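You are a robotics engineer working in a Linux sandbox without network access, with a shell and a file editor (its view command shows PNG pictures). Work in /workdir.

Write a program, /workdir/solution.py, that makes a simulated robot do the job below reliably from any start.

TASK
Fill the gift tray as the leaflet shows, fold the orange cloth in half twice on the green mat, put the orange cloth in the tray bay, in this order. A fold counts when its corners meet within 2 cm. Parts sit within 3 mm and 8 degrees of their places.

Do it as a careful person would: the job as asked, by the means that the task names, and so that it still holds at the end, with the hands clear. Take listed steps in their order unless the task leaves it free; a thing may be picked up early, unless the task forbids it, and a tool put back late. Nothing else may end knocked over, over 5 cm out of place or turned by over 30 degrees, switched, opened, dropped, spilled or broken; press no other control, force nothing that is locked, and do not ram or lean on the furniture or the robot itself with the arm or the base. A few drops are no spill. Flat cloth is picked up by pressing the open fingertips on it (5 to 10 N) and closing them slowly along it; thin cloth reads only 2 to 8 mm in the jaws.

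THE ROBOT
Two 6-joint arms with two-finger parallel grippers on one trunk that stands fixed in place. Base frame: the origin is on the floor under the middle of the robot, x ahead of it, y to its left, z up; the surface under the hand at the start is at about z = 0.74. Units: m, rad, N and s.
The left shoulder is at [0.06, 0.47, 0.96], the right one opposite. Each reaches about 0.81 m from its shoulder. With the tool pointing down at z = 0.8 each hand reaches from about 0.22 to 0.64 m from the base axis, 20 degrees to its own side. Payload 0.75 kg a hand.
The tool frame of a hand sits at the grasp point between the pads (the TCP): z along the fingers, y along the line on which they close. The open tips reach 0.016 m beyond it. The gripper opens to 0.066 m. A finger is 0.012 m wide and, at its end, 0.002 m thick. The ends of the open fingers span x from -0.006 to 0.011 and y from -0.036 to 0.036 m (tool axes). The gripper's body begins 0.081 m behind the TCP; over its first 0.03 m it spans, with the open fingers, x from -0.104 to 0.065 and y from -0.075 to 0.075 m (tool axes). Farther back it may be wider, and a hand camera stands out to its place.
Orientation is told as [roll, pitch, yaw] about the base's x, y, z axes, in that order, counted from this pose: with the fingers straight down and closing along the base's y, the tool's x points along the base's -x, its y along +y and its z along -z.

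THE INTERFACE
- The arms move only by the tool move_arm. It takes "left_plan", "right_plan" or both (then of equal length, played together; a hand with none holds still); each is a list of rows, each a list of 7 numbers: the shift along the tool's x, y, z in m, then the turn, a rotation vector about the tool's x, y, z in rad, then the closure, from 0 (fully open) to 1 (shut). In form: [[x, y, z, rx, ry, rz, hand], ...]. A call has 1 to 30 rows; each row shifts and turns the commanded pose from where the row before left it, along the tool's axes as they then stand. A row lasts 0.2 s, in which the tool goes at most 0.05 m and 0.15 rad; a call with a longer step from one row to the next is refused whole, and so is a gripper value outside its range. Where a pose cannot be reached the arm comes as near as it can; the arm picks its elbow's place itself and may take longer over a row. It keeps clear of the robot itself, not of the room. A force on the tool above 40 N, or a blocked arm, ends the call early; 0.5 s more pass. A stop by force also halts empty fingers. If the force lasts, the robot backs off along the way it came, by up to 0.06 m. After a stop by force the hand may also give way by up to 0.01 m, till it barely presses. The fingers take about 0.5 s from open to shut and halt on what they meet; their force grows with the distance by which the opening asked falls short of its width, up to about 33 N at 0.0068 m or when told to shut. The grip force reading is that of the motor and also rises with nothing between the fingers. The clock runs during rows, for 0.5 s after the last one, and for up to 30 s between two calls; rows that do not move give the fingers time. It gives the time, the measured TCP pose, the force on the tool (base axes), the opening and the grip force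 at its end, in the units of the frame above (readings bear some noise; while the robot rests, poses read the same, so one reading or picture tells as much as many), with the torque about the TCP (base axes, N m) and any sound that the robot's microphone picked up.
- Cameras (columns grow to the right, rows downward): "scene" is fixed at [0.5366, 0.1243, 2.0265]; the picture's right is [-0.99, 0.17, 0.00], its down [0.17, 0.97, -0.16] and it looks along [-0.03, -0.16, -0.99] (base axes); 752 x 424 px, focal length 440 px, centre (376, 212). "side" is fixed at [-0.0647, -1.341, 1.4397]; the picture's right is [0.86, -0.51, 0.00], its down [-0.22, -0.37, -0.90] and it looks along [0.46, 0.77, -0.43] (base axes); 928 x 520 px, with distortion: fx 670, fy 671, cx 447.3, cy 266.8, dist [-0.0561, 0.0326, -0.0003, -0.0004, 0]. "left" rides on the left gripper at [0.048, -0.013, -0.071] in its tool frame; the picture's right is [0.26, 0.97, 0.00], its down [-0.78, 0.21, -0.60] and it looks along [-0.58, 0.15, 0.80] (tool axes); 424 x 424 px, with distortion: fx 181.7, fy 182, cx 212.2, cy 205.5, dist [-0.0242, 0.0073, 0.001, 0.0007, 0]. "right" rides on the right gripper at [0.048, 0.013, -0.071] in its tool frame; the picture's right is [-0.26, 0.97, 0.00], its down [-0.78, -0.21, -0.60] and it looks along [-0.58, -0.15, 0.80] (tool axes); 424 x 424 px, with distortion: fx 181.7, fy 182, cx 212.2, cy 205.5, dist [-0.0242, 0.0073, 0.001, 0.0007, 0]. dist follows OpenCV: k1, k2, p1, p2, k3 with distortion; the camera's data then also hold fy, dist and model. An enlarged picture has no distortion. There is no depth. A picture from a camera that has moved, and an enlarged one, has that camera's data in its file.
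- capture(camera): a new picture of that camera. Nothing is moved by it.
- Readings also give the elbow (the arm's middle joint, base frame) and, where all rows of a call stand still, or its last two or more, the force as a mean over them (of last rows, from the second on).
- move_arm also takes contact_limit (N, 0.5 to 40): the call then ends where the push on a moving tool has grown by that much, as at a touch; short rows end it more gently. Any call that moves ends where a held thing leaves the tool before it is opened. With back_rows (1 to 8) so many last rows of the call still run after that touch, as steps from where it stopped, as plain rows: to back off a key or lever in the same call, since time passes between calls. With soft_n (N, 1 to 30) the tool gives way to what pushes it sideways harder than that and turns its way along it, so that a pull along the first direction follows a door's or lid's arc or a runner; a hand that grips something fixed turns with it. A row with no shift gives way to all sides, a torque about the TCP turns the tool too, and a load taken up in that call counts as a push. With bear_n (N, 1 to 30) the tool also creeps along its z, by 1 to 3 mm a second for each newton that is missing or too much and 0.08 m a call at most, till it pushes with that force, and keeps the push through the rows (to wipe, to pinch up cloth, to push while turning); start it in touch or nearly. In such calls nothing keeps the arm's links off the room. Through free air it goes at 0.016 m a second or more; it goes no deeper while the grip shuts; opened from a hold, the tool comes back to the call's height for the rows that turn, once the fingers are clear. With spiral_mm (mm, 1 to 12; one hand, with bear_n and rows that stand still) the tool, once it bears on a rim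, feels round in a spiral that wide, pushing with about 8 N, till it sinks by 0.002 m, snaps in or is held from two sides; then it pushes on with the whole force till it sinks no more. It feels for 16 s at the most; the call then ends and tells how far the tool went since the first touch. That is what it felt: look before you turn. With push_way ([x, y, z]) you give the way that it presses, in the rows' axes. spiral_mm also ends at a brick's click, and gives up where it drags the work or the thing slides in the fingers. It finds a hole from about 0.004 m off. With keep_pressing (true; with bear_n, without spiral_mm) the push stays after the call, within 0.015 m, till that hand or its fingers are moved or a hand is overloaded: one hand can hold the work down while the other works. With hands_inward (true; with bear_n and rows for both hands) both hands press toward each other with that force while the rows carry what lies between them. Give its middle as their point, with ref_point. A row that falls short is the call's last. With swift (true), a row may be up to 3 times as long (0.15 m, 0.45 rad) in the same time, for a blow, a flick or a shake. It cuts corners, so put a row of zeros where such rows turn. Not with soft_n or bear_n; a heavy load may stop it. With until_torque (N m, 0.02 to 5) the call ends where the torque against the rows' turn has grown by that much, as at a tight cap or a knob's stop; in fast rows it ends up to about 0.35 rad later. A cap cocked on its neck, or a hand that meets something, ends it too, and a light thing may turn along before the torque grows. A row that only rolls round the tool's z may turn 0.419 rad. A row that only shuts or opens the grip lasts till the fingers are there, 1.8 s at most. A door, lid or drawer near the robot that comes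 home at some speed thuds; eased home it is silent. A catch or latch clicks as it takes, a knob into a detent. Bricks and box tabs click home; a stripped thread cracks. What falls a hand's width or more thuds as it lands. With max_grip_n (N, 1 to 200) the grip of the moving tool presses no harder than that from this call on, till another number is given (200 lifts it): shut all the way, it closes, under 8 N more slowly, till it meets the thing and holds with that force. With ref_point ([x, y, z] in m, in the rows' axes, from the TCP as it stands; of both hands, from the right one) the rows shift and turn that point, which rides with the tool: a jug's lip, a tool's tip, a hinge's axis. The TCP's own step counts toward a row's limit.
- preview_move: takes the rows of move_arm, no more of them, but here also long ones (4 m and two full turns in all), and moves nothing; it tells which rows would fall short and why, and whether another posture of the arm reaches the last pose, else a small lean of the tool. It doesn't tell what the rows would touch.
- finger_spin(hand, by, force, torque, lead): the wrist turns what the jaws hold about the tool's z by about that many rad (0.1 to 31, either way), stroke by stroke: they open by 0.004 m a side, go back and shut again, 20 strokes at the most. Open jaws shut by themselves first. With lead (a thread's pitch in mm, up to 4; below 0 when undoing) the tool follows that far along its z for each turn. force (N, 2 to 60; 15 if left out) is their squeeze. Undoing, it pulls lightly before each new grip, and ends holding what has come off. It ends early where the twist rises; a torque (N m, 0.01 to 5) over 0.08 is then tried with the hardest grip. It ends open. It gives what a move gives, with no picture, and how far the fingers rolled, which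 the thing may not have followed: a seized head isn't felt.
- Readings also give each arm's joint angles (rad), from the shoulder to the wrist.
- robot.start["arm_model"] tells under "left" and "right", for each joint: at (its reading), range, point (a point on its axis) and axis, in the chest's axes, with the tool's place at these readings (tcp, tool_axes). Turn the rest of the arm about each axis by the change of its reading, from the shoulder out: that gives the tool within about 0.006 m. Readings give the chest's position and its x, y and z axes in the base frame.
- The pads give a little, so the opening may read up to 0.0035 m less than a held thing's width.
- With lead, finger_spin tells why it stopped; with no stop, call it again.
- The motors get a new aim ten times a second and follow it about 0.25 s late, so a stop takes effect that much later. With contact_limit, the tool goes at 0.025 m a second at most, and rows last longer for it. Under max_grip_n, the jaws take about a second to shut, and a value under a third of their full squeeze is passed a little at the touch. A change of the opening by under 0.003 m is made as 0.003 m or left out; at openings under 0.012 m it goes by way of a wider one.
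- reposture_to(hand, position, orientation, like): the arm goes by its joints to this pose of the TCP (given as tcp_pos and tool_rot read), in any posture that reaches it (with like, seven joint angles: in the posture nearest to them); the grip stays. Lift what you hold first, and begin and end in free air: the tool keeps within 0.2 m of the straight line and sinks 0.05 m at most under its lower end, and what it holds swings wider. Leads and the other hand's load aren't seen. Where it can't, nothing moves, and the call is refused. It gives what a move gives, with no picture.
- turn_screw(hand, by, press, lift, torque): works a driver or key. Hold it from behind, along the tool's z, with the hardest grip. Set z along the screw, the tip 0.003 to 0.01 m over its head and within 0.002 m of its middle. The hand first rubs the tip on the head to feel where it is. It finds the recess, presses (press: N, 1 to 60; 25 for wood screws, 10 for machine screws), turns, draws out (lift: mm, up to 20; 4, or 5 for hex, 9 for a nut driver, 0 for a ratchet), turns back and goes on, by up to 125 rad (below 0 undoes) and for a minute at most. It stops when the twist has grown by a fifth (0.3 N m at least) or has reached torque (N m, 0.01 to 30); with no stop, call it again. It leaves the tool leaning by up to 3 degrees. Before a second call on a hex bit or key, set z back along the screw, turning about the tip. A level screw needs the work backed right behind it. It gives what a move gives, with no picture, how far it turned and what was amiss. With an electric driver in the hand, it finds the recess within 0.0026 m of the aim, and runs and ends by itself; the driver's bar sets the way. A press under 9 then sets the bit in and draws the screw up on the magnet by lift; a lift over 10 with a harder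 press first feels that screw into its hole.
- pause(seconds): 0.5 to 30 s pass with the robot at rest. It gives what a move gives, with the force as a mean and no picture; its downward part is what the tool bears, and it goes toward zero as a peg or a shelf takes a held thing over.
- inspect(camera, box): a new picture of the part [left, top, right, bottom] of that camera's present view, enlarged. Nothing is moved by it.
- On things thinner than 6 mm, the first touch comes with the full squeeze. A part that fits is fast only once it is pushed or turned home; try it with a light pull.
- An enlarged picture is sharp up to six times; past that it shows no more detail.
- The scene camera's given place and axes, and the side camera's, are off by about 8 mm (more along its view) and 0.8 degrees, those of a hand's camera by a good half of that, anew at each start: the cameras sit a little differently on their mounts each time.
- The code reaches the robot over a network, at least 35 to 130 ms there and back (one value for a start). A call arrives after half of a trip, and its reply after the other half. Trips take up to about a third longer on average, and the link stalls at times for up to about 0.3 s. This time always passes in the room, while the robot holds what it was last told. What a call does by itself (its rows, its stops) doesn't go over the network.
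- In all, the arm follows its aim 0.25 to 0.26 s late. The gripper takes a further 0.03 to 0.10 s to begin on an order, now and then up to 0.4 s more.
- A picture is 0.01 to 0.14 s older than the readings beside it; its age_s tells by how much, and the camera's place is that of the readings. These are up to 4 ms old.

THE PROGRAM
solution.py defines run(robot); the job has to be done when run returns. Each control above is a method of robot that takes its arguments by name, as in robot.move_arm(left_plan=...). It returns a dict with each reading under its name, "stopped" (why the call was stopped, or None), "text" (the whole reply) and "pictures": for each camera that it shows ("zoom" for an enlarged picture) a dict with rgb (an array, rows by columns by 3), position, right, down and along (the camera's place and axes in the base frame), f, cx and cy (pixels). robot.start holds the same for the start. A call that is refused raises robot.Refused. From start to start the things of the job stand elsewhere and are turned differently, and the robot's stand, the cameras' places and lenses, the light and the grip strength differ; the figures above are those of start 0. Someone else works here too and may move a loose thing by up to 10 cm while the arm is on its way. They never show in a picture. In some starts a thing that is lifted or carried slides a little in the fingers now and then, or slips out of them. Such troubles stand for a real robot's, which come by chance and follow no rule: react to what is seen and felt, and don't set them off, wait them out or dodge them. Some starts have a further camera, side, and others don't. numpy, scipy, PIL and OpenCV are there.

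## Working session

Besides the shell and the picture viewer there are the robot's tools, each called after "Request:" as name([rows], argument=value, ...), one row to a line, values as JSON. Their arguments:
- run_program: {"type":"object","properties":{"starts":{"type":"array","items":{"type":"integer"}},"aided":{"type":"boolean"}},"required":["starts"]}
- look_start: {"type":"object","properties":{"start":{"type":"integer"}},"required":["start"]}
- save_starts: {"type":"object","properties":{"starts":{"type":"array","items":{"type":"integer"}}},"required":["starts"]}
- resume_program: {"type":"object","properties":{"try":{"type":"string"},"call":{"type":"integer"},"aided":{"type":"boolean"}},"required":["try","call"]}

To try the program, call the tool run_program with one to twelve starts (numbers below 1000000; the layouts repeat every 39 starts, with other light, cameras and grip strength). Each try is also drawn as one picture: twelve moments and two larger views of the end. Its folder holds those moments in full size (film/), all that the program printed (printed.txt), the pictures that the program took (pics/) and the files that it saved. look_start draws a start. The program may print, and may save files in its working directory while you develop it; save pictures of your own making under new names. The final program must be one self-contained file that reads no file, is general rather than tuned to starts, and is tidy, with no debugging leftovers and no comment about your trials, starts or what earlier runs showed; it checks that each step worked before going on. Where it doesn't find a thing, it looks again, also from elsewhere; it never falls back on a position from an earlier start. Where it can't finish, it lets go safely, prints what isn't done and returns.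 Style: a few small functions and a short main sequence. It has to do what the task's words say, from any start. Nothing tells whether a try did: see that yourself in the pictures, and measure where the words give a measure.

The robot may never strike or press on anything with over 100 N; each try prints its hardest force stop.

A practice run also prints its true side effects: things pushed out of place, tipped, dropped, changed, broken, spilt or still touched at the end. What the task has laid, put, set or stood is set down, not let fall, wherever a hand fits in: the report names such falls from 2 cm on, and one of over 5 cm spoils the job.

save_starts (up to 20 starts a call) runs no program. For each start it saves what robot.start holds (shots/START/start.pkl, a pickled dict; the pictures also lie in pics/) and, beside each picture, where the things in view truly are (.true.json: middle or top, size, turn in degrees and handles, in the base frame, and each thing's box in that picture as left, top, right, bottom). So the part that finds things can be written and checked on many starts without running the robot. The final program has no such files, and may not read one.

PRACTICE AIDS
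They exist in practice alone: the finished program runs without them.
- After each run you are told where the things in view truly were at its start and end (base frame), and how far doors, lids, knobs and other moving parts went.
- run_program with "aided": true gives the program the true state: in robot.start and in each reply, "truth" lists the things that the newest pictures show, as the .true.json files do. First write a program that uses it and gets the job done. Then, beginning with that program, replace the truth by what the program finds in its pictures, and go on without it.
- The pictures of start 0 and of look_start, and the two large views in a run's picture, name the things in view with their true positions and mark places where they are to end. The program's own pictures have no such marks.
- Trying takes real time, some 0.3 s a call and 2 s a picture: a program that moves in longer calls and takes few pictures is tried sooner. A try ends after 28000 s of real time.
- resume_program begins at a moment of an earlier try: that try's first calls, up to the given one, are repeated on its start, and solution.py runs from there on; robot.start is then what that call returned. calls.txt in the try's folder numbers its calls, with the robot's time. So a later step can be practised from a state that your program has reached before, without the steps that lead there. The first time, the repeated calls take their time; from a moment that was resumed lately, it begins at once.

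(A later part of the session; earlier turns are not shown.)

```bash
cd /workdir; cat src/d_bench.py; cat src/e_parts.py; cat y5.py y8.py z2.py mk.sh rs.sh; cat off.py
```

```text
# ---------------------------------------------------------------- the table and all that is on it

PARKED = {"left": tool_pose((0.25, 0.45, 1.0), -30 * DEG), "right": tool_pose((0.24, -0.62, 1.0))}
ON_TABLE = [0.05, 0.05, 1e-4, 1e-3, 1e-3]


class Trouble(Exception):
    """A step that could not be done."""


class Bench:
    """The robot, what it believes, and its ways of looking."""

    def __init__(self, robot):
        self.robot, self.belief = robot, Belief()
        self.left, self.right = self.arms = [Arm(robot, self.belief, side) for side in ("left", "right")]
        self.overhead = Overhead(robot, self.belief)
        self.tray, self.mat = Tray(), Oblong("mat", PALE, 0)
        self.parts = {name: Part(name) for name in PROFILES}
        self.leaflet, self.doubted = None, set()
        for arm in self.arms:
            Fit(self.belief, View(robot.start["pictures"][arm.side]), arm, [arm.fingers]).keep()

    def where(self, body):
        return body.pose(self.belief)

    def known(self):
        return [part for part in self.parts.values() if part.seat is not None]

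    def on_mat(self, points, margin):
        x, y, yaw, *half = self.belief["mat"]
        return (abs(carry(inv(pose((x, y, 0), UP * yaw)), points)[..., :2]) < np.array(half) - margin).all(-1)

    def beyond_tray(self, points):
        """How far the points lie outside the tray, seen from straight above."""
        return (abs(carry(inv(self.where(self.tray)), points)[..., :2]) - (TRAY_X, TRAY_Y)).max(-1)

    def park(self, *arms):
        together({arm: shifted(arm.true(), UP * max(TABLE + 0.17 - arm.tip()[2], 0)) for arm in arms},
                 {arm: PARKED[arm.side] for arm in arms}, step=0.045)

    def from_above(self, low, high, step, level=TABLE):
        """An enlarged overhead view of this stretch of the table, and its chart."""
        camera = self.overhead.pose(self.belief)
        corners = [(x, y, level) for x in (low[0], high[0]) for y in (low[1], high[1])]
        view = self.overhead.look(box_round(self.overhead.first, camera, corners))
        return view, Chart(view, camera, low, high, step, level)

    def survey(self):
        """Finds the tray, the mat, the leaflet and the loose parts from above."""
        view = self.overhead.look()
        chart = Chart(view, self.overhead.pose(self.belief), (0.15, -0.85), (1.0, 0.85), 0.004)
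        lining = chart.largest(is_crimson(chart.rgb), 0.036, 0.012)
        green = chart.largest(is_green(chart.rgb) | is_vivid(chart.rgb), 0.02, 0.012)
        if min(len(lining), len(green)) < 200:
            raise Trouble("the tray and the mat were not found")
        if "mat" not in self.belief:
            self.belief.reset("mat", rectangle_round(green), [0.05, 0.05, 0.1, 0.02, 0.02])
        if "tray" not in self.belief or Fit(self.belief, view, self.overhead, [self.tray]).support[self.tray] < 0.45:
            self.belief.reset("tray", rectangle_round(lining)[:3], [0.05, 0.05, 0.1])
        Fit(self.belief, view, self.overhead, [self.tray, self.mat], [self.tray], search=0).keep()
        self.find_leaflet(chart)
        if any(part.carrier is None for part in self.parts.values()):
            y = self.belief["tray"][1]
            self.find_parts(self.overhead, *self.from_above((0.19, y - 0.15), (0.75, y + 0.42), 0.0015))

    def find_leaflet(self, chart):
        """Notes the near edge of the leaflet's foot as x for each y."""
        pale = (np.linalg.norm(chart.tints() - TINTS["candle"], axis=-1) < 0.3) & self.on_mat(chart.points, 0.015)
        card = chart.largest(pale & (chart.points[..., 0] > self.belief["tray"][0] + 0.18), 0.02, 0.03)
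        ys = np.arange(-0.9, 0.9, 0.01)
        self.leaflet = ys, np.array([card[abs(card[:, 1] - y) < 0.03, 0].min(initial=1.0) for y in ys])

    def find_parts(self, camera, view, chart):
        loose = [part for part in self.parts.values() if part.carrier is None]
        found = spot_parts(chart, loose, [self.where(p)[:3, 3] for p in self.known() if p.carrier is not None])
        for part in loose:
            part.seat = None
        for part, point in found.items():
            in_bay = (abs(carry(inv(self.where(self.tray)), point)[:2] - (BAY_X, 0)) < TRAY_Y).all()
            part.put(self.belief, None, pose(point + UP * FLOOR * in_bay), ON_TABLE)
        bodies = self.known() + [self.tray]
        Fit(self.belief, view, camera, bodies + [self.mat], bodies, search=0).keep()

    def sight(self, arm, hems=()):
        """Looks through the hand's camera and refines all that it sees. Gives the bodies that are not as believed."""
        view = arm.look()
        solid = [self.tray, arm.fingers] + self.known()
        bodies = [*solid, *hems, self.mat]
        fit = Fit(self.belief, view, arm, bodies, solid)
        amiss = [b for b in bodies if fit.counts[b] > 15 and fit.support[b] < 0.35 and b not in (self.mat, arm.fingers)]
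        if amiss:
            fit = Fit(self.belief, view, arm, [b for b in bodies if b not in amiss], solid)
        fit.keep()
        self.last = view, fit
        return amiss


# ---------------------------------------------------------------- picking and placing

# How far above each part's foot the fingertips take it, and its width there.
GRIPS = {"stand": (0.019, 0.026), "blue jar": (0.020, 0.036), "green jar": (0.020, 0.036), "bell": (0.056, 0.0134),
         "candlestick": (0.031, 0.026), "candle": (0.025, 0.020), "stick": (0.018, 0.012)}
PLATFORM_X = 0.176
IN_HAND = np.array([0.0015, 0.0007, 0.0015, 1 * DEG, 2 * DEG])
IN_PLACE = np.array([0.001, 0.001, 0.001, 1 * DEG, 1 * DEG])
ORDER = ["stand", "blue jar", "candlestick", "green jar", "bell", "stick", "candle"]


def hand_points(opening):
    """Points on the fingers, the gripper's body and the camera, in the tool's frame."""
    levels = [-0.081, -0.045, -0.028, -0.015, 0.017]
    points = [(x, side * (opening / 2 + y), z) for z in np.linspace(-0.081, 0.017, 15) for side in (-1, 1)
              for x in np.linspace(np.interp(z, levels, [-0.026, -0.023, -0.017, -0.0125, -0.004]),
                                   np.interp(z, levels, [0.026, 0.025, 0.019, 0.015, 0.01]), 3)
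              for y in np.linspace(0, np.interp(z, levels, [0.042, 0.042, 0.031, 0.015, 0.002]), 3)]
    points += [(x, y, -0.081) for x in np.linspace(-0.104, 0.065, 11) for y in np.linspace(-0.075, 0.075, 10)]
    points += [(-0.13, y, z) for y in (-0.04, 0, 0.04) for z in (-0.11, -0.16)]
    points += [(x, y, -0.06) for x in (0.035, 0.055, 0.07) for y in (-0.035, 0, 0.035)]
    return np.array(points)


def clearance(bench, points, spared=()):
    """How far the points are from the robot's platform, the leaflet, the tray and the parts."""
    x, y, height = (points - UP * TABLE).T
    gaps = [x - PLATFORM_X + 0.01, (np.interp(y, *bench.leaflet) + 0.5 * height - x) * 0.9 - 0.005]
    if bench.tray not in spared:
        gaps.append(np.maximum(bench.beyond_tray(points), (height - RIM) * 2))
    for part in bench.known():
        if part not in spared:
            way = points - bench.where(part)[:3, 3]
            widest = np.maximum.accumulate(part.radii[::-1])[::-1]
            out = np.hypot(way[:, 0], way[:, 1]) - np.interp(way[:, 2], part.heights, widest)
            gaps.append(np.where(way[:, 2] > part.height, np.hypot(np.maximum(out, 0), way[:, 2] - part.height), out))
    return np.min(gaps)


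def ease(bench, T, opening, spared):
    """How well the right hand can work at this pose: room round it, less what strains the arm. Under 0 is bad."""
    arm = bench.right
    q = arm.solve(T, arm.comfortable(T))
    strain = max(arm.stretch(shifted(T, UP * 0.04)) - 0.57, 0) + max(25 * DEG - q[4], 0) * 0.05
    strain += max(abs(q[5]) - 155 * DEG, 0) * 0.05 + np.linalg.norm((arm.forward(q)[0] - T)[:3, 3])
    return min(clearance(bench, carry(T, hand_points(opening)), spared), 0.014) - strain * 0.7


def home_of(bench, part):
    """What the part goes into, its seat there, and how deep the hole is."""
    if part.name in WELLS:
        return bench.tray, pose((WELL_X, WELLS[part.name][0], WELL_FLOOR)), RIM - WELL_FLOOR
    name, height = SOCKETS[part.name]
    return bench.parts[name], pose(UP * height), bench.parts[name].height - height


def placing_yaw(bench, part, tilt):
    """The best way to face when setting the part in its place, and its merit."""
    holder, seat, _ = home_of(bench, part)
    (height, width), foot = GRIPS[part.name], (bench.where(holder) @ seat)[:3, 3]
    inward = -np.sign(foot[1] - bench.belief["tray"][1])
    merits = {yaw: ease(bench, tip_pose(foot + UP * height, yaw, tilt), width + 0.01, (part, holder))
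              + 0.001 * inward * np.sin(yaw) for yaw in np.arange(-105, 106, 15) * DEG}
    return max(merits.items(), key=lambda item: item[1])


def plan_grasp(bench, part):
    """The yaw and tilt with the most room for the fingers, both at the part and at its place."""
    height, width = GRIPS[part.name]
    point, merits = bench.where(part)[:3, 3] + UP * height, {}
    for tilt in np.array([0, -10, 10, 18, 26, 34]) * DEG:
        later, there = placing_yaw(bench, part, tilt)
        for yaw in np.arange(-120, 151, 15) * DEG:
            here = ease(bench, tip_pose(point, yaw, tilt), width + 0.016, (part,))
            merits[yaw, tilt] = min(here, there) + 0.3 * (here + there) - 0.006 * abs(tilt) - 0.0004 * abs(yaw - later)
    return max(merits, key=merits.get)


def travel(bench, goal, part=None, closure=None):
    """Takes the right hand up, across and down to goal. A held part goes no higher than it needs to."""
    arm, start = bench.right, bench.right.true()
    points = hand_points(JAWS if part is None else arm.opening)
    if part is not None:
        points = np.vstack([points, carry(inv(start) @ bench.where(part), circle(part.radius, 0, 12))])
    for level in TABLE + np.arange(0.11 if part is None else 0.04, 0.2, 0.01):
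        a, b = (shifted(T, UP * max(level - (T @ TIP)[2, 3], 0)) for T in (start, goal))
        if min(clearance(bench, carry(T, points), (part,)) for T in between(a, b, 0.015)[1:] or [b]) > 0.014:
            break
    return arm.follow(between(start, a, 0.02) + between(a, b, 0.04) + between(b, goal, 0.02), closure)


def all_is_well(bench, part):
    """Looks through the right hand's camera. Tells whether the part, the tray and what is loose are as believed."""
    amiss = bench.sight(bench.right)
    if part in amiss and part.carrier is bench.right.fingers and holds(bench.right, part):
        bench.belief.loosen(part.name, IN_HAND * (2, 1, 4, 1, 5))
        amiss = bench.sight(bench.right)
    neighbours = {body for body in amiss if body is not bench.tray and body.carrier is None} - bench.doubted
    bench.doubted |= neighbours
    return not (neighbours or part in amiss or bench.tray in amiss)


def holds(arm, part):
    return 0.008 < arm.opening < 2 * part.radius + 0.002


def home_in(bench, part, goal, within, tries=4):
    """Looks and corrects till the fingertips are over the pose that goal() gives."""
    for left in range(tries, -1, -1):
        if not all_is_well(bench, part):
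            return False
        if not left or np.linalg.norm((bench.right.tip() - (goal() @ TIP)[:3, 3])[:2]) < within:
            return True
        bench.right.come_down(goal())


def pick(bench, part):
    """Takes the part from the table. Tells whether it is in the fingers."""
    arm, (height, width) = bench.right, GRIPS[part.name]
    yaw, tilt = plan_grasp(bench, part)

    def above(level):
        return tip_pose(bench.where(part)[:3, 3] + UP * level, yaw, tilt)

    travel(bench, above(part.height + 0.05), closure=1 - (width + 0.016) / JAWS)
    if not all_is_well(bench, part):
        return False
    arm.go(above(part.height + 0.005), step=0.015)
    if not home_in(bench, part, lambda: above(part.height + 0.005), 0.002):
        return False
    arm.go(above(height), step=0.008)
    if not home_in(bench, part, lambda: above(height), 0.0016, 3):
        return False
    work_jaws([arm], width - 0.004, 5)
    work_jaws([arm], 0, 2)
    if abs(arm.opening - width) > 0.0045:
        work_jaws([arm], width + 0.016)
        return False
    seat = inv(arm.true()) @ pose(bench.where(part)[:3, 3], UP * yaw)
    seat[1, 3] = 0
    part.put(bench.belief, arm.fingers, seat, IN_HAND)
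    return True


def misplacement(bench, part):
    """How far the part's foot is beside its place, how far above it, and by how much the part leans."""
    holder, seat, _ = home_of(bench, part)
    T = inv(bench.where(holder) @ seat) @ bench.where(part)
    return np.hypot(*T[:2, 3]), T[2, 3], np.hypot(*T[:2, 2])


def lower(bench, part, above):
    """Lowers the part in short steps for as long as it follows. Tells whether it stands on the bottom."""
    before = np.inf
    while True:
        bench.belief.loosen(part.name, IN_HAND / 2)
        seen = all_is_well(bench, part)
        beside, height, lean = misplacement(bench, part)
        log("down", part.name, np.round([beside / MM, height / MM, lean / DEG], 1), bench.right.force, true_off(bench, part))
        if not seen or beside > 0.0028 or lean > 6 * DEG:
            return False
        if height < 0.002 or height > before - 0.001:
            return height < 0.004
        before = height
        bench.right.follow([above(max(height - step, -0.001)) for step in (0.003, 0.006, 0.006)])


def place(bench, part):
    """Sets the held part into its place. Tells whether it was let go there."""
    arm, (holder, seat, depth) = bench.right, home_of(bench, part)
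    yaw, _ = placing_yaw(bench, part, stance(arm.true())[4])

    def above(level):
        foot = (bench.where(holder) @ seat)[:3, 3] + UP * level
        return pose(foot, UP * yaw) @ inv(bench.where(part)) @ arm.true()

    travel(bench, above(depth + 0.025), part)
    for _ in range(6):
        bench.belief.loosen(part.name, IN_HAND)
        if not (holds(arm, part) and all_is_well(bench, part)):
            return False
        arm.come_down(above(depth + 0.005))
        if not (home_in(bench, part, lambda: above(depth + 0.005), 0.0012) and holds(arm, part)):
            return False
        log("over", part.name, np.round(np.array(misplacement(bench, part)) / (MM, MM, DEG), 1), true_off(bench, part))
        arm.come_down(above(depth - 0.003))
        if lower(bench, part, above):
            work_jaws([arm], GRIPS[part.name][1] + 0.011, 4)
            part.put(bench.belief, holder, seat, IN_PLACE)
            arm.go(shifted(arm.true(), UP * (part.height - GRIPS[part.name][0] + 0.02)), step=0.01)
            return True
        log("miss*", part.name)
        arm.go(shifted(arm.true(), UP * (depth + 0.02 - misplacement(bench, part)[1])), step=0.01)
    return False


def set_part(bench, part):
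    """Gets one part into its place, looking afresh whenever something is not as believed."""
    arm = bench.right
    for _ in range(7):
        if part.seat is not None and (part.carrier is arm.fingers or pick(bench, part)) and place(bench, part):
            if part not in bench.sight(arm):
                return
        log("again", part.name, arm.opening)
        if part.carrier is not arm.fingers or not holds(arm, part):
            part.carrier = None
        bench.park(arm)
        bench.survey()
    raise Trouble(f"the {part.name} is not in its place")


def fill_tray(bench):
    for name in ORDER:
        set_part(bench, bench.parts[name])
def fold1(b):
    crease(b);s=take_by_crease(b);cp(b,"pinched %.3f"%s);b.end=lay_down(b,s,.445,.145);pairs(b,"laid");cp(b,"fold1")
def fold2(b):
    sh=find_cloth(b);cv2.imwrite('fit%03d.jpg'%ROBOT.n,draw(*b.last));b.last=None;d=lift_end(b,sh,b.end);b.sh,b.depth=sh,d;cp(b,'sail %.3f'%d)
    scoop(b,sh.points(b.belief)[2]);b.right.look();cp(b,'scooped')
    turn_over(b,d-.016);four(b,'FOLD2');b.from_above((.24,-.17),(.52,.14),.01);cp(b,'fold2')
def bay(b,**k):
    take_by_fold(b,**k);cp(b,'loop');draw_into_bay(b);four(b,'BAY');x,y=b.belief['tray'][:2];b.from_above((x-.16,y-.13),(x+.1,y+.13),.01)
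def run(robot):
    b=begin(robot);b.park(*b.arms);b.survey()
    x,y=b.belief['tray'][:2]
    for p,yaw,tilt in(((.32,y,.93),0,10),((.38,y+.17,.9),60,0)):
        b.right.go(tool_pose(p,yaw*DEG,tilt*DEG),step=.045);b.sight(b.right)
    try:
        for name in ORDER: cp(b,name);set_part(b,b.parts[name])
        b.park(b.right);cp(b,'filled');fold1(b);fold2(b);bay(b)
    except Trouble as e: print(e)
    stars()
def rel(b,tag,first=[]):
    C=corners();D=C[:3]-C[3]
    if not first: first.append(D)
    print(tag,'C3',mm(C[3][:2]),*[mm((d-f)[:2]) for d,f in zip(D,first[0])],'max %d'%(1e3*max(np.linalg.norm(p-q) for p in C for q in C)),b.right.opening)
def peek(b,r=.1):
    side([b.right.tip()*(1,1,0)+(0,.07,TABLE)],r)
def grab(b,along=.5,inside=.035,opening=.05,height=-.002,yaw=0):
    arm,sheet=b.right,find_cloth(b);b.last=None;P=sheet.points(b.belief);fold=P[3].copy();fold[0]=P[2,0]+along*(P[4,0]-P[2,0])
    def jaws(o,h): return leaning(fold+pose(rotvec=UP*yaw*DEG)[:3,:3]@(0,inside-o/2,h),yaw,10)
    rel(b,'start');arm.go(jaws(opening,.1),1-opening/JAWS,step=.04);b.sight(arm)
    arm.follow(between(arm.true(),jaws(opening,.02),.015)+between(jaws(opening,.02),jaws(opening,height),.004))
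    O=np.r_[np.linspace(opening,0,13)[1:],0,0];arm.follow([jaws(w,height) for w in O],1-O/JAWS);rel(b,'shut');peek(b)
def drag(b,way,step=.012,lean=10):
    """way: (dx from the bay's middle or None, y from the near wall, height, yaw)"""
    arm=b.right;s=arm.tip();bay=carry(b.where(b.tray),(BAY_X,0,FLOOR))
    for dx,y,h,yaw in way:
        arm.go(leaning((s[0] if dx is None else bay[0]+dx,s[1]-.01 if y is None else bay[1]+TRAY_Y+y,TABLE+h),yaw,lean),step=step);rel(b,'y %s h %s'%(y,h));peek(b)
    work_jaws([arm],.024,3);arm.go(shifted(arm.true(),UP*.05),step=.01);b.park(arm);rel(b,'END')
    x,y=b.belief['tray'][:2];b.from_above((x-.16,y-.13),(x+.1,y+.13),.01)
#!/bin/bash
# usage: [CP=runs/NNN_startS/cp_N.pkl] ./mk.sh files...   (debug build)
cat src/[a-y]_*.py dbg.py "$@" > solution.py
[ -n "$CP" ] && python3 -c "import zlib,base64;print('CP=',repr(base64.b64encode(zlib.compress(open('$CP','rb').read()))))" >> solution.py
python3 -m py_compile solution.py
#!/bin/bash
# usage: ./rs.sh runs/NNN_startS/cp_N.pkl 'python statements' [extra files]
printf 'def run(robot):\n    b=begin(robot);l,r=b.arms\n    %s\n' "$2" > xr.py
CP=$1 ./mk.sh "${@:3}" xr.py
import pickle,numpy as np
exec(open('src/a_geom.py').read());exec(open('src/b_arm.py').read());exec(open('src/c_chart.py').read());exec(open('src/d_bench.py').read());exec(open('src/e_parts.py').read());exec(open('src/f_cloth.py').read())
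np.set_printoptions(suppress=True,linewidth=200,precision=3)
class R: start=pickle.load(open('shots/1/start.pkl','rb'))
B=Belief();L,Rr=[Arm(R,B,s) for s in('left','right')]
def boxp(x,y,z): return np.array([(a,b,c) for a in np.linspace(*x,7) for b in np.linspace(*y,7) for c in np.linspace(*z,5)])
BODY=np.vstack([boxp((-.028,.028),(-.075,.075),(-.081,-.115)),boxp((-.104,.035),(-.04,.04),(-.081,-.111)),boxp((-.13,.035),(-.04,.04),(-.11,-.17)),boxp((.035,.07),(-.03,.03),(-.06,-.1)),boxp((-.025,.025),(-.042,.042),(-.04,-.081))])
def check(l,r):
    a,b=carry(l,BODY),carry(r,BODY);q=[arm.solve(T,arm.comfortable(T)) for arm,T in((L,l),(Rr,r))]
    print('gap %d low %d %d stretch %.3f %.3f'%(1e3*np.linalg.norm(a[:,None]-b[None],axis=-1).min(),1e3*(a[:,2].min()-TABLE),1e3*(b[:,2].min()-TABLE),L.stretch(l),Rr.stretch(r)),np.round(q[0]/DEG)[3:],np.round(q[1]/DEG)[3:])
def track(ways,ql,qr):
    """ways: list of (left pose,right pose)"""
    prev=None
    for l,r in ways:
        lo=[9,9];gap=9;st=[0,0]
        if prev:
            n=max(len(between(prev[0],l,.02)),len(between(prev[1],r,.02)));P=zip(between(prev[0],l,.02,n),between(prev[1],r,.02,n))
        else: P=[(l,r)]
        for a,b in P:
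            ql,qr=L.solve(a,ql),Rr.solve(b,qr);lo=np.minimum(lo,[ql[4],qr[4]]);st=np.maximum(st,[L.stretch(a),Rr.stretch(b)])
            A,Bb=carry(a,BODY),carry(b,BODY);gap=min(gap,np.linalg.norm(A[:,None]-Bb[None],axis=-1).min())
        print('gap %d low %d %d stretch %.3f %.3f q5 %d %d'%(1e3*gap,1e3*(A[:,2].min()-TABLE),1e3*(Bb[:,2].min()-TABLE),*st,*(lo/DEG)),np.round(ql/DEG)[3:],np.round(qr/DEG)[3:]);prev=l,r
```

```bash
cd /workdir; cat dbg.py; cat w6.py; cat lg.sh; wc -l src/*; ls runs | tail -8
```

```text
import pickle,time
np.set_printoptions(suppress=True,linewidth=200)
NAMES={'incense stand':'stand','blue powder jar':'blue jar','brass bell':'bell','green powder jar':'green jar','brass candlestick':'candlestick','white candle':'candle','stubby incense stick':'stick'}
def draw(view,fit,scale=1):
    im=cv2.resize(view.rgb[:,:,::-1],None,fx=scale,fy=scale,interpolation=cv2.INTER_CUBIC)
    ok=getattr(fit,'on_edge',np.zeros(len(fit.outline.pixels),bool))
    for u,o in zip(fit.outline.pixels,ok): cv2.circle(im,tuple(((u*scale-.5)*16).astype(int)),12,(255,255,0) if o else (255,0,255),-1,cv2.LINE_AA,4)
    return im
class Counted:
    def __init__(s,robot,start=None,n=0): s._r=robot;s.start=start or robot.start;s.n=n;s.Refused=robot.Refused;s.truth={t['name']:t for t in robot.start.get('truth',[])}
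    def __getattr__(s,k):
        if k.startswith('__'): raise AttributeError(k)
        f=getattr(s._r,k)
        def g(**kw):
            s.n+=1;r=f(**kw);s.truth.update({t['name']:t for t in r.get('truth',[])})
            if r.get('stopped'): log('STOP',r['stopped'][:70],mm(r['left_tcp_pos']),mm(r['right_tcp_pos']))
            if k=='move_arm' and not r.get('stopped') and any(w in r['text'] for w in('short','could not','reach')): log('STOP? ',r['text'][:330].replace('\n',' | '))
            return r
        return g
    def __getstate__(s): return dict(n=s.n)
    def __setstate__(s,d): s.__dict__.update(d)
LOG=open('log.txt','w');ROBOT=None
def log(*a): print(ROBOT.n,*a,file=LOG,flush=True)
def nm(b): return 'h%d'%b.index if hasattr(b,'index') else getattr(b,'name',None) or (b.keys[0] if b.keys else 'fing')
_sight=Bench.sight
def sight(s,arm,*a,**k):
    before=arm.true();out=_sight(s,arm,*a,**k);v,F=s.last;d=six(inv(before)@arm.true());s.last=None
    cv2.imwrite('fit%03d.jpg'%ROBOT.n,draw(v,F,1.5))
    log('sight',arm.side[0],' '.join('%s%.1f(%d)'%(nm(b)[:7],F.support[b],F.counts[b]) for b in F.support if F.counts[b]),'d',(d[:3]*1e3).round(1),(d[3:]/DEG).round(1),'tip',(arm.tip()*1e3).round(1),'AMISS '+str([nm(b) for b in out]) if out else '')
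    return out
Bench.sight=sight
def cp(bench,tag=''):
    """state for a resumed try"""
    import copy
    first=bench.overhead.first;slim=copy.copy(first);slim.rgb=slim.smooth=None;bench.overhead.first=slim
    reps=[a.__dict__.pop('reply',None) for a in bench.arms]
    import io
    class P(pickle.Pickler):
        def persistent_id(s,o): return o.__name__ if isinstance(o,type) and o.__name__ in globals() and globals()[o.__name__] is o and o.__module__==Bench.__module__ else None
        def reducer_override(s,o):
            if type(o).__module__==Bench.__module__ and not isinstance(o,type):
                return (type(o).__new__ if False else __import__('copyreg')._reconstructor,(type(o),dict if isinstance(o,dict) else object,{} if isinstance(o,dict) else None),dict(n=o.n) if isinstance(o,Counted) else o.__dict__,None,iter(o.items()) if isinstance(o,dict) else None)
            return NotImplemented
    with open('cp_%d.pkl'%ROBOT.n,'wb') as f: P(f).dump(bench)
    bench.overhead.first=first;log('checkpoint',tag)
    for a,r in zip(bench.arms,reps): a.reply=r
def begin(robot):
    global ROBOT
    if 'CP' not in globals():
        ROBOT=Counted(robot);return Bench(ROBOT)
    import base64,zlib,io
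    class U(pickle.Unpickler):
        def persistent_load(s,k): return globals()[k]
    bench=U(io.BytesIO(zlib.decompress(base64.b64decode(CP)))).load();ROBOT=bench.robot
    ROBOT.__init__(robot,n=ROBOT.n);return bench

def corners(tag='',fresh=True):
    if fresh: ROBOT.truth.update({t['name']:t for t in ROBOT._r.capture(camera='scene').get('truth',[])});ROBOT.n+=1
    return np.array(ROBOT.truth['orange cloth']['own_corners'])-UP*TABLE if 'orange cloth' in ROBOT.truth else np.zeros((4,3))
def mm(v): return '(%s)'%','.join('%d'%x for x in np.round(np.asarray(v)*1e3))
def pairs(b,tag):
    C=corners();log('*',tag,'right',mm((C[1]+C[2])/2),mm(C[1]-C[2]),'left',mm((C[0]+C[3])/2),mm(C[0]-C[3]),'w',[a.opening for a in b.arms]);return C
def four(b,tag):
    C=corners();log('*',tag,'C3',mm(C[3]),*[mm(C[i]-C[3]) for i in(0,1,2)],'max %d'%(1e3*max(np.linalg.norm(p-q) for p in C for q in C)),'open',ROBOT.truth.get('orange cloth',{}).get('lies_open'),'w',[a.opening for a in b.arms]);return C
def side(P,r):
    global SIDE
    if 'SIDE' not in globals():
        try: SIDE=View(ROBOT.capture(camera='side')['pictures']['side'])
        except Exception: SIDE=None
    if SIDE: ROBOT.inspect(camera='side',box=[int(x) for x in box_round(SIDE,SIDE.stated,np.array(P)+r*np.array([(1,1,0),(1,-1,0),(-1,1,0),(-1,-1,0),(0,0,.7)]))])
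def stars():
    LOG.flush();print(''.join(l[:(340 if 'STOP?' in l else 150)].rstrip()+'\n' for l in open('log.txt') if 'STOP' in l or 'again' in l or '*' in l or 'WRIST' in l),end='')
_rows=Arm.rows
def rows_checked(a,path,closures):
    q=a.q;low=9;far=0
    for T in path: q=a.solve(T,q);low=min(low,q[4]);far=max(far,a.stretch(T))
    if low<15*DEG or abs(q[[3,5]]).max()>165*DEG or far>REACH+.012: log('WRIST',a.side,round(low/DEG),round(far,3),np.round(q/DEG))
    return _rows(a,path,closures)
Arm.rows=rows_checked

RN={v:k for k,v in NAMES.items()}
def true_off(b,part,base=None):
    T=ROBOT.truth
    if RN[part.name] not in T: return ''
    t=T[RN[part.name]];tr=T['red-lined gift tray'];w=part.name if part.name in WELLS else SOCKETS[part.name][0]
    home=carry(pose(tr['centre'],UP*(tr['yaw']+90)*DEG),(WELL_X,WELLS[w][0],0))
    z=t['foot_top_z'][0]-TABLE-WELL_FLOOR-(0 if part.name in WELLS else SOCKETS[part.name][1])
    return 'T%s%d'%(mm(np.r_[(np.array(t['centre'])-home)[:2],z]),t['tilt'])
def tray_state(b):
    corners();log('*','tray',*[n[:5]+true_off(b,p)[1:] for n,p in b.parts.items()])
def probe(b):
    left,right=b.arms
    def hands(x,y,h,ry,ra,ly,la,ls,rise=0):
        return {right:leaning((x,y,TABLE+h),ry,ra,0),left:leaning((x+np.sqrt(span**2-rise**2),y,TABLE+h+rise),ly,la,ls)}
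    span=np.linalg.norm(left.tip()-right.tip());x,y=right.tip()[:2]
    together(hands((x+.32)/2,y-.015,.07,115,52,65,0,-35,.03),hands(.32,(y-.135)/2,.12,145,58,30,0,-42,.01),hands(.315,-.135,.155,175,62,0,8,-45),step=.012)
    print(right.reply['text'][:900]);print(list(right.reply))
    together(*[hands(.32,.06-s,*r) for s,*r in((.16,.115,195,58,10,5,-42),(.11,.07,220,52,40,0,-34),(.06,.04,245,50,70,0,-28))],step=.012)
    print(right.reply['text'][:900])
#!/bin/bash
# lg.sh START|- FROM TO
d=$(ls -d runs/*_start${1/-/*} | tail -1); awk -v a=$2 -v b=$3 '$1>=a && $1<=b' $d/log.txt | cut -c1-${4:-220}
  459 src/a_geom.py
  197 src/b_arm.py
   92 src/c_chart.py
   98 src/d_bench.py
  216 src/e_parts.py
  240 src/f_cloth.py
 1302 total
096_start1
097_start1
098_start1
099_start1
100_start1
101_start1
102_start1
103_start1
```

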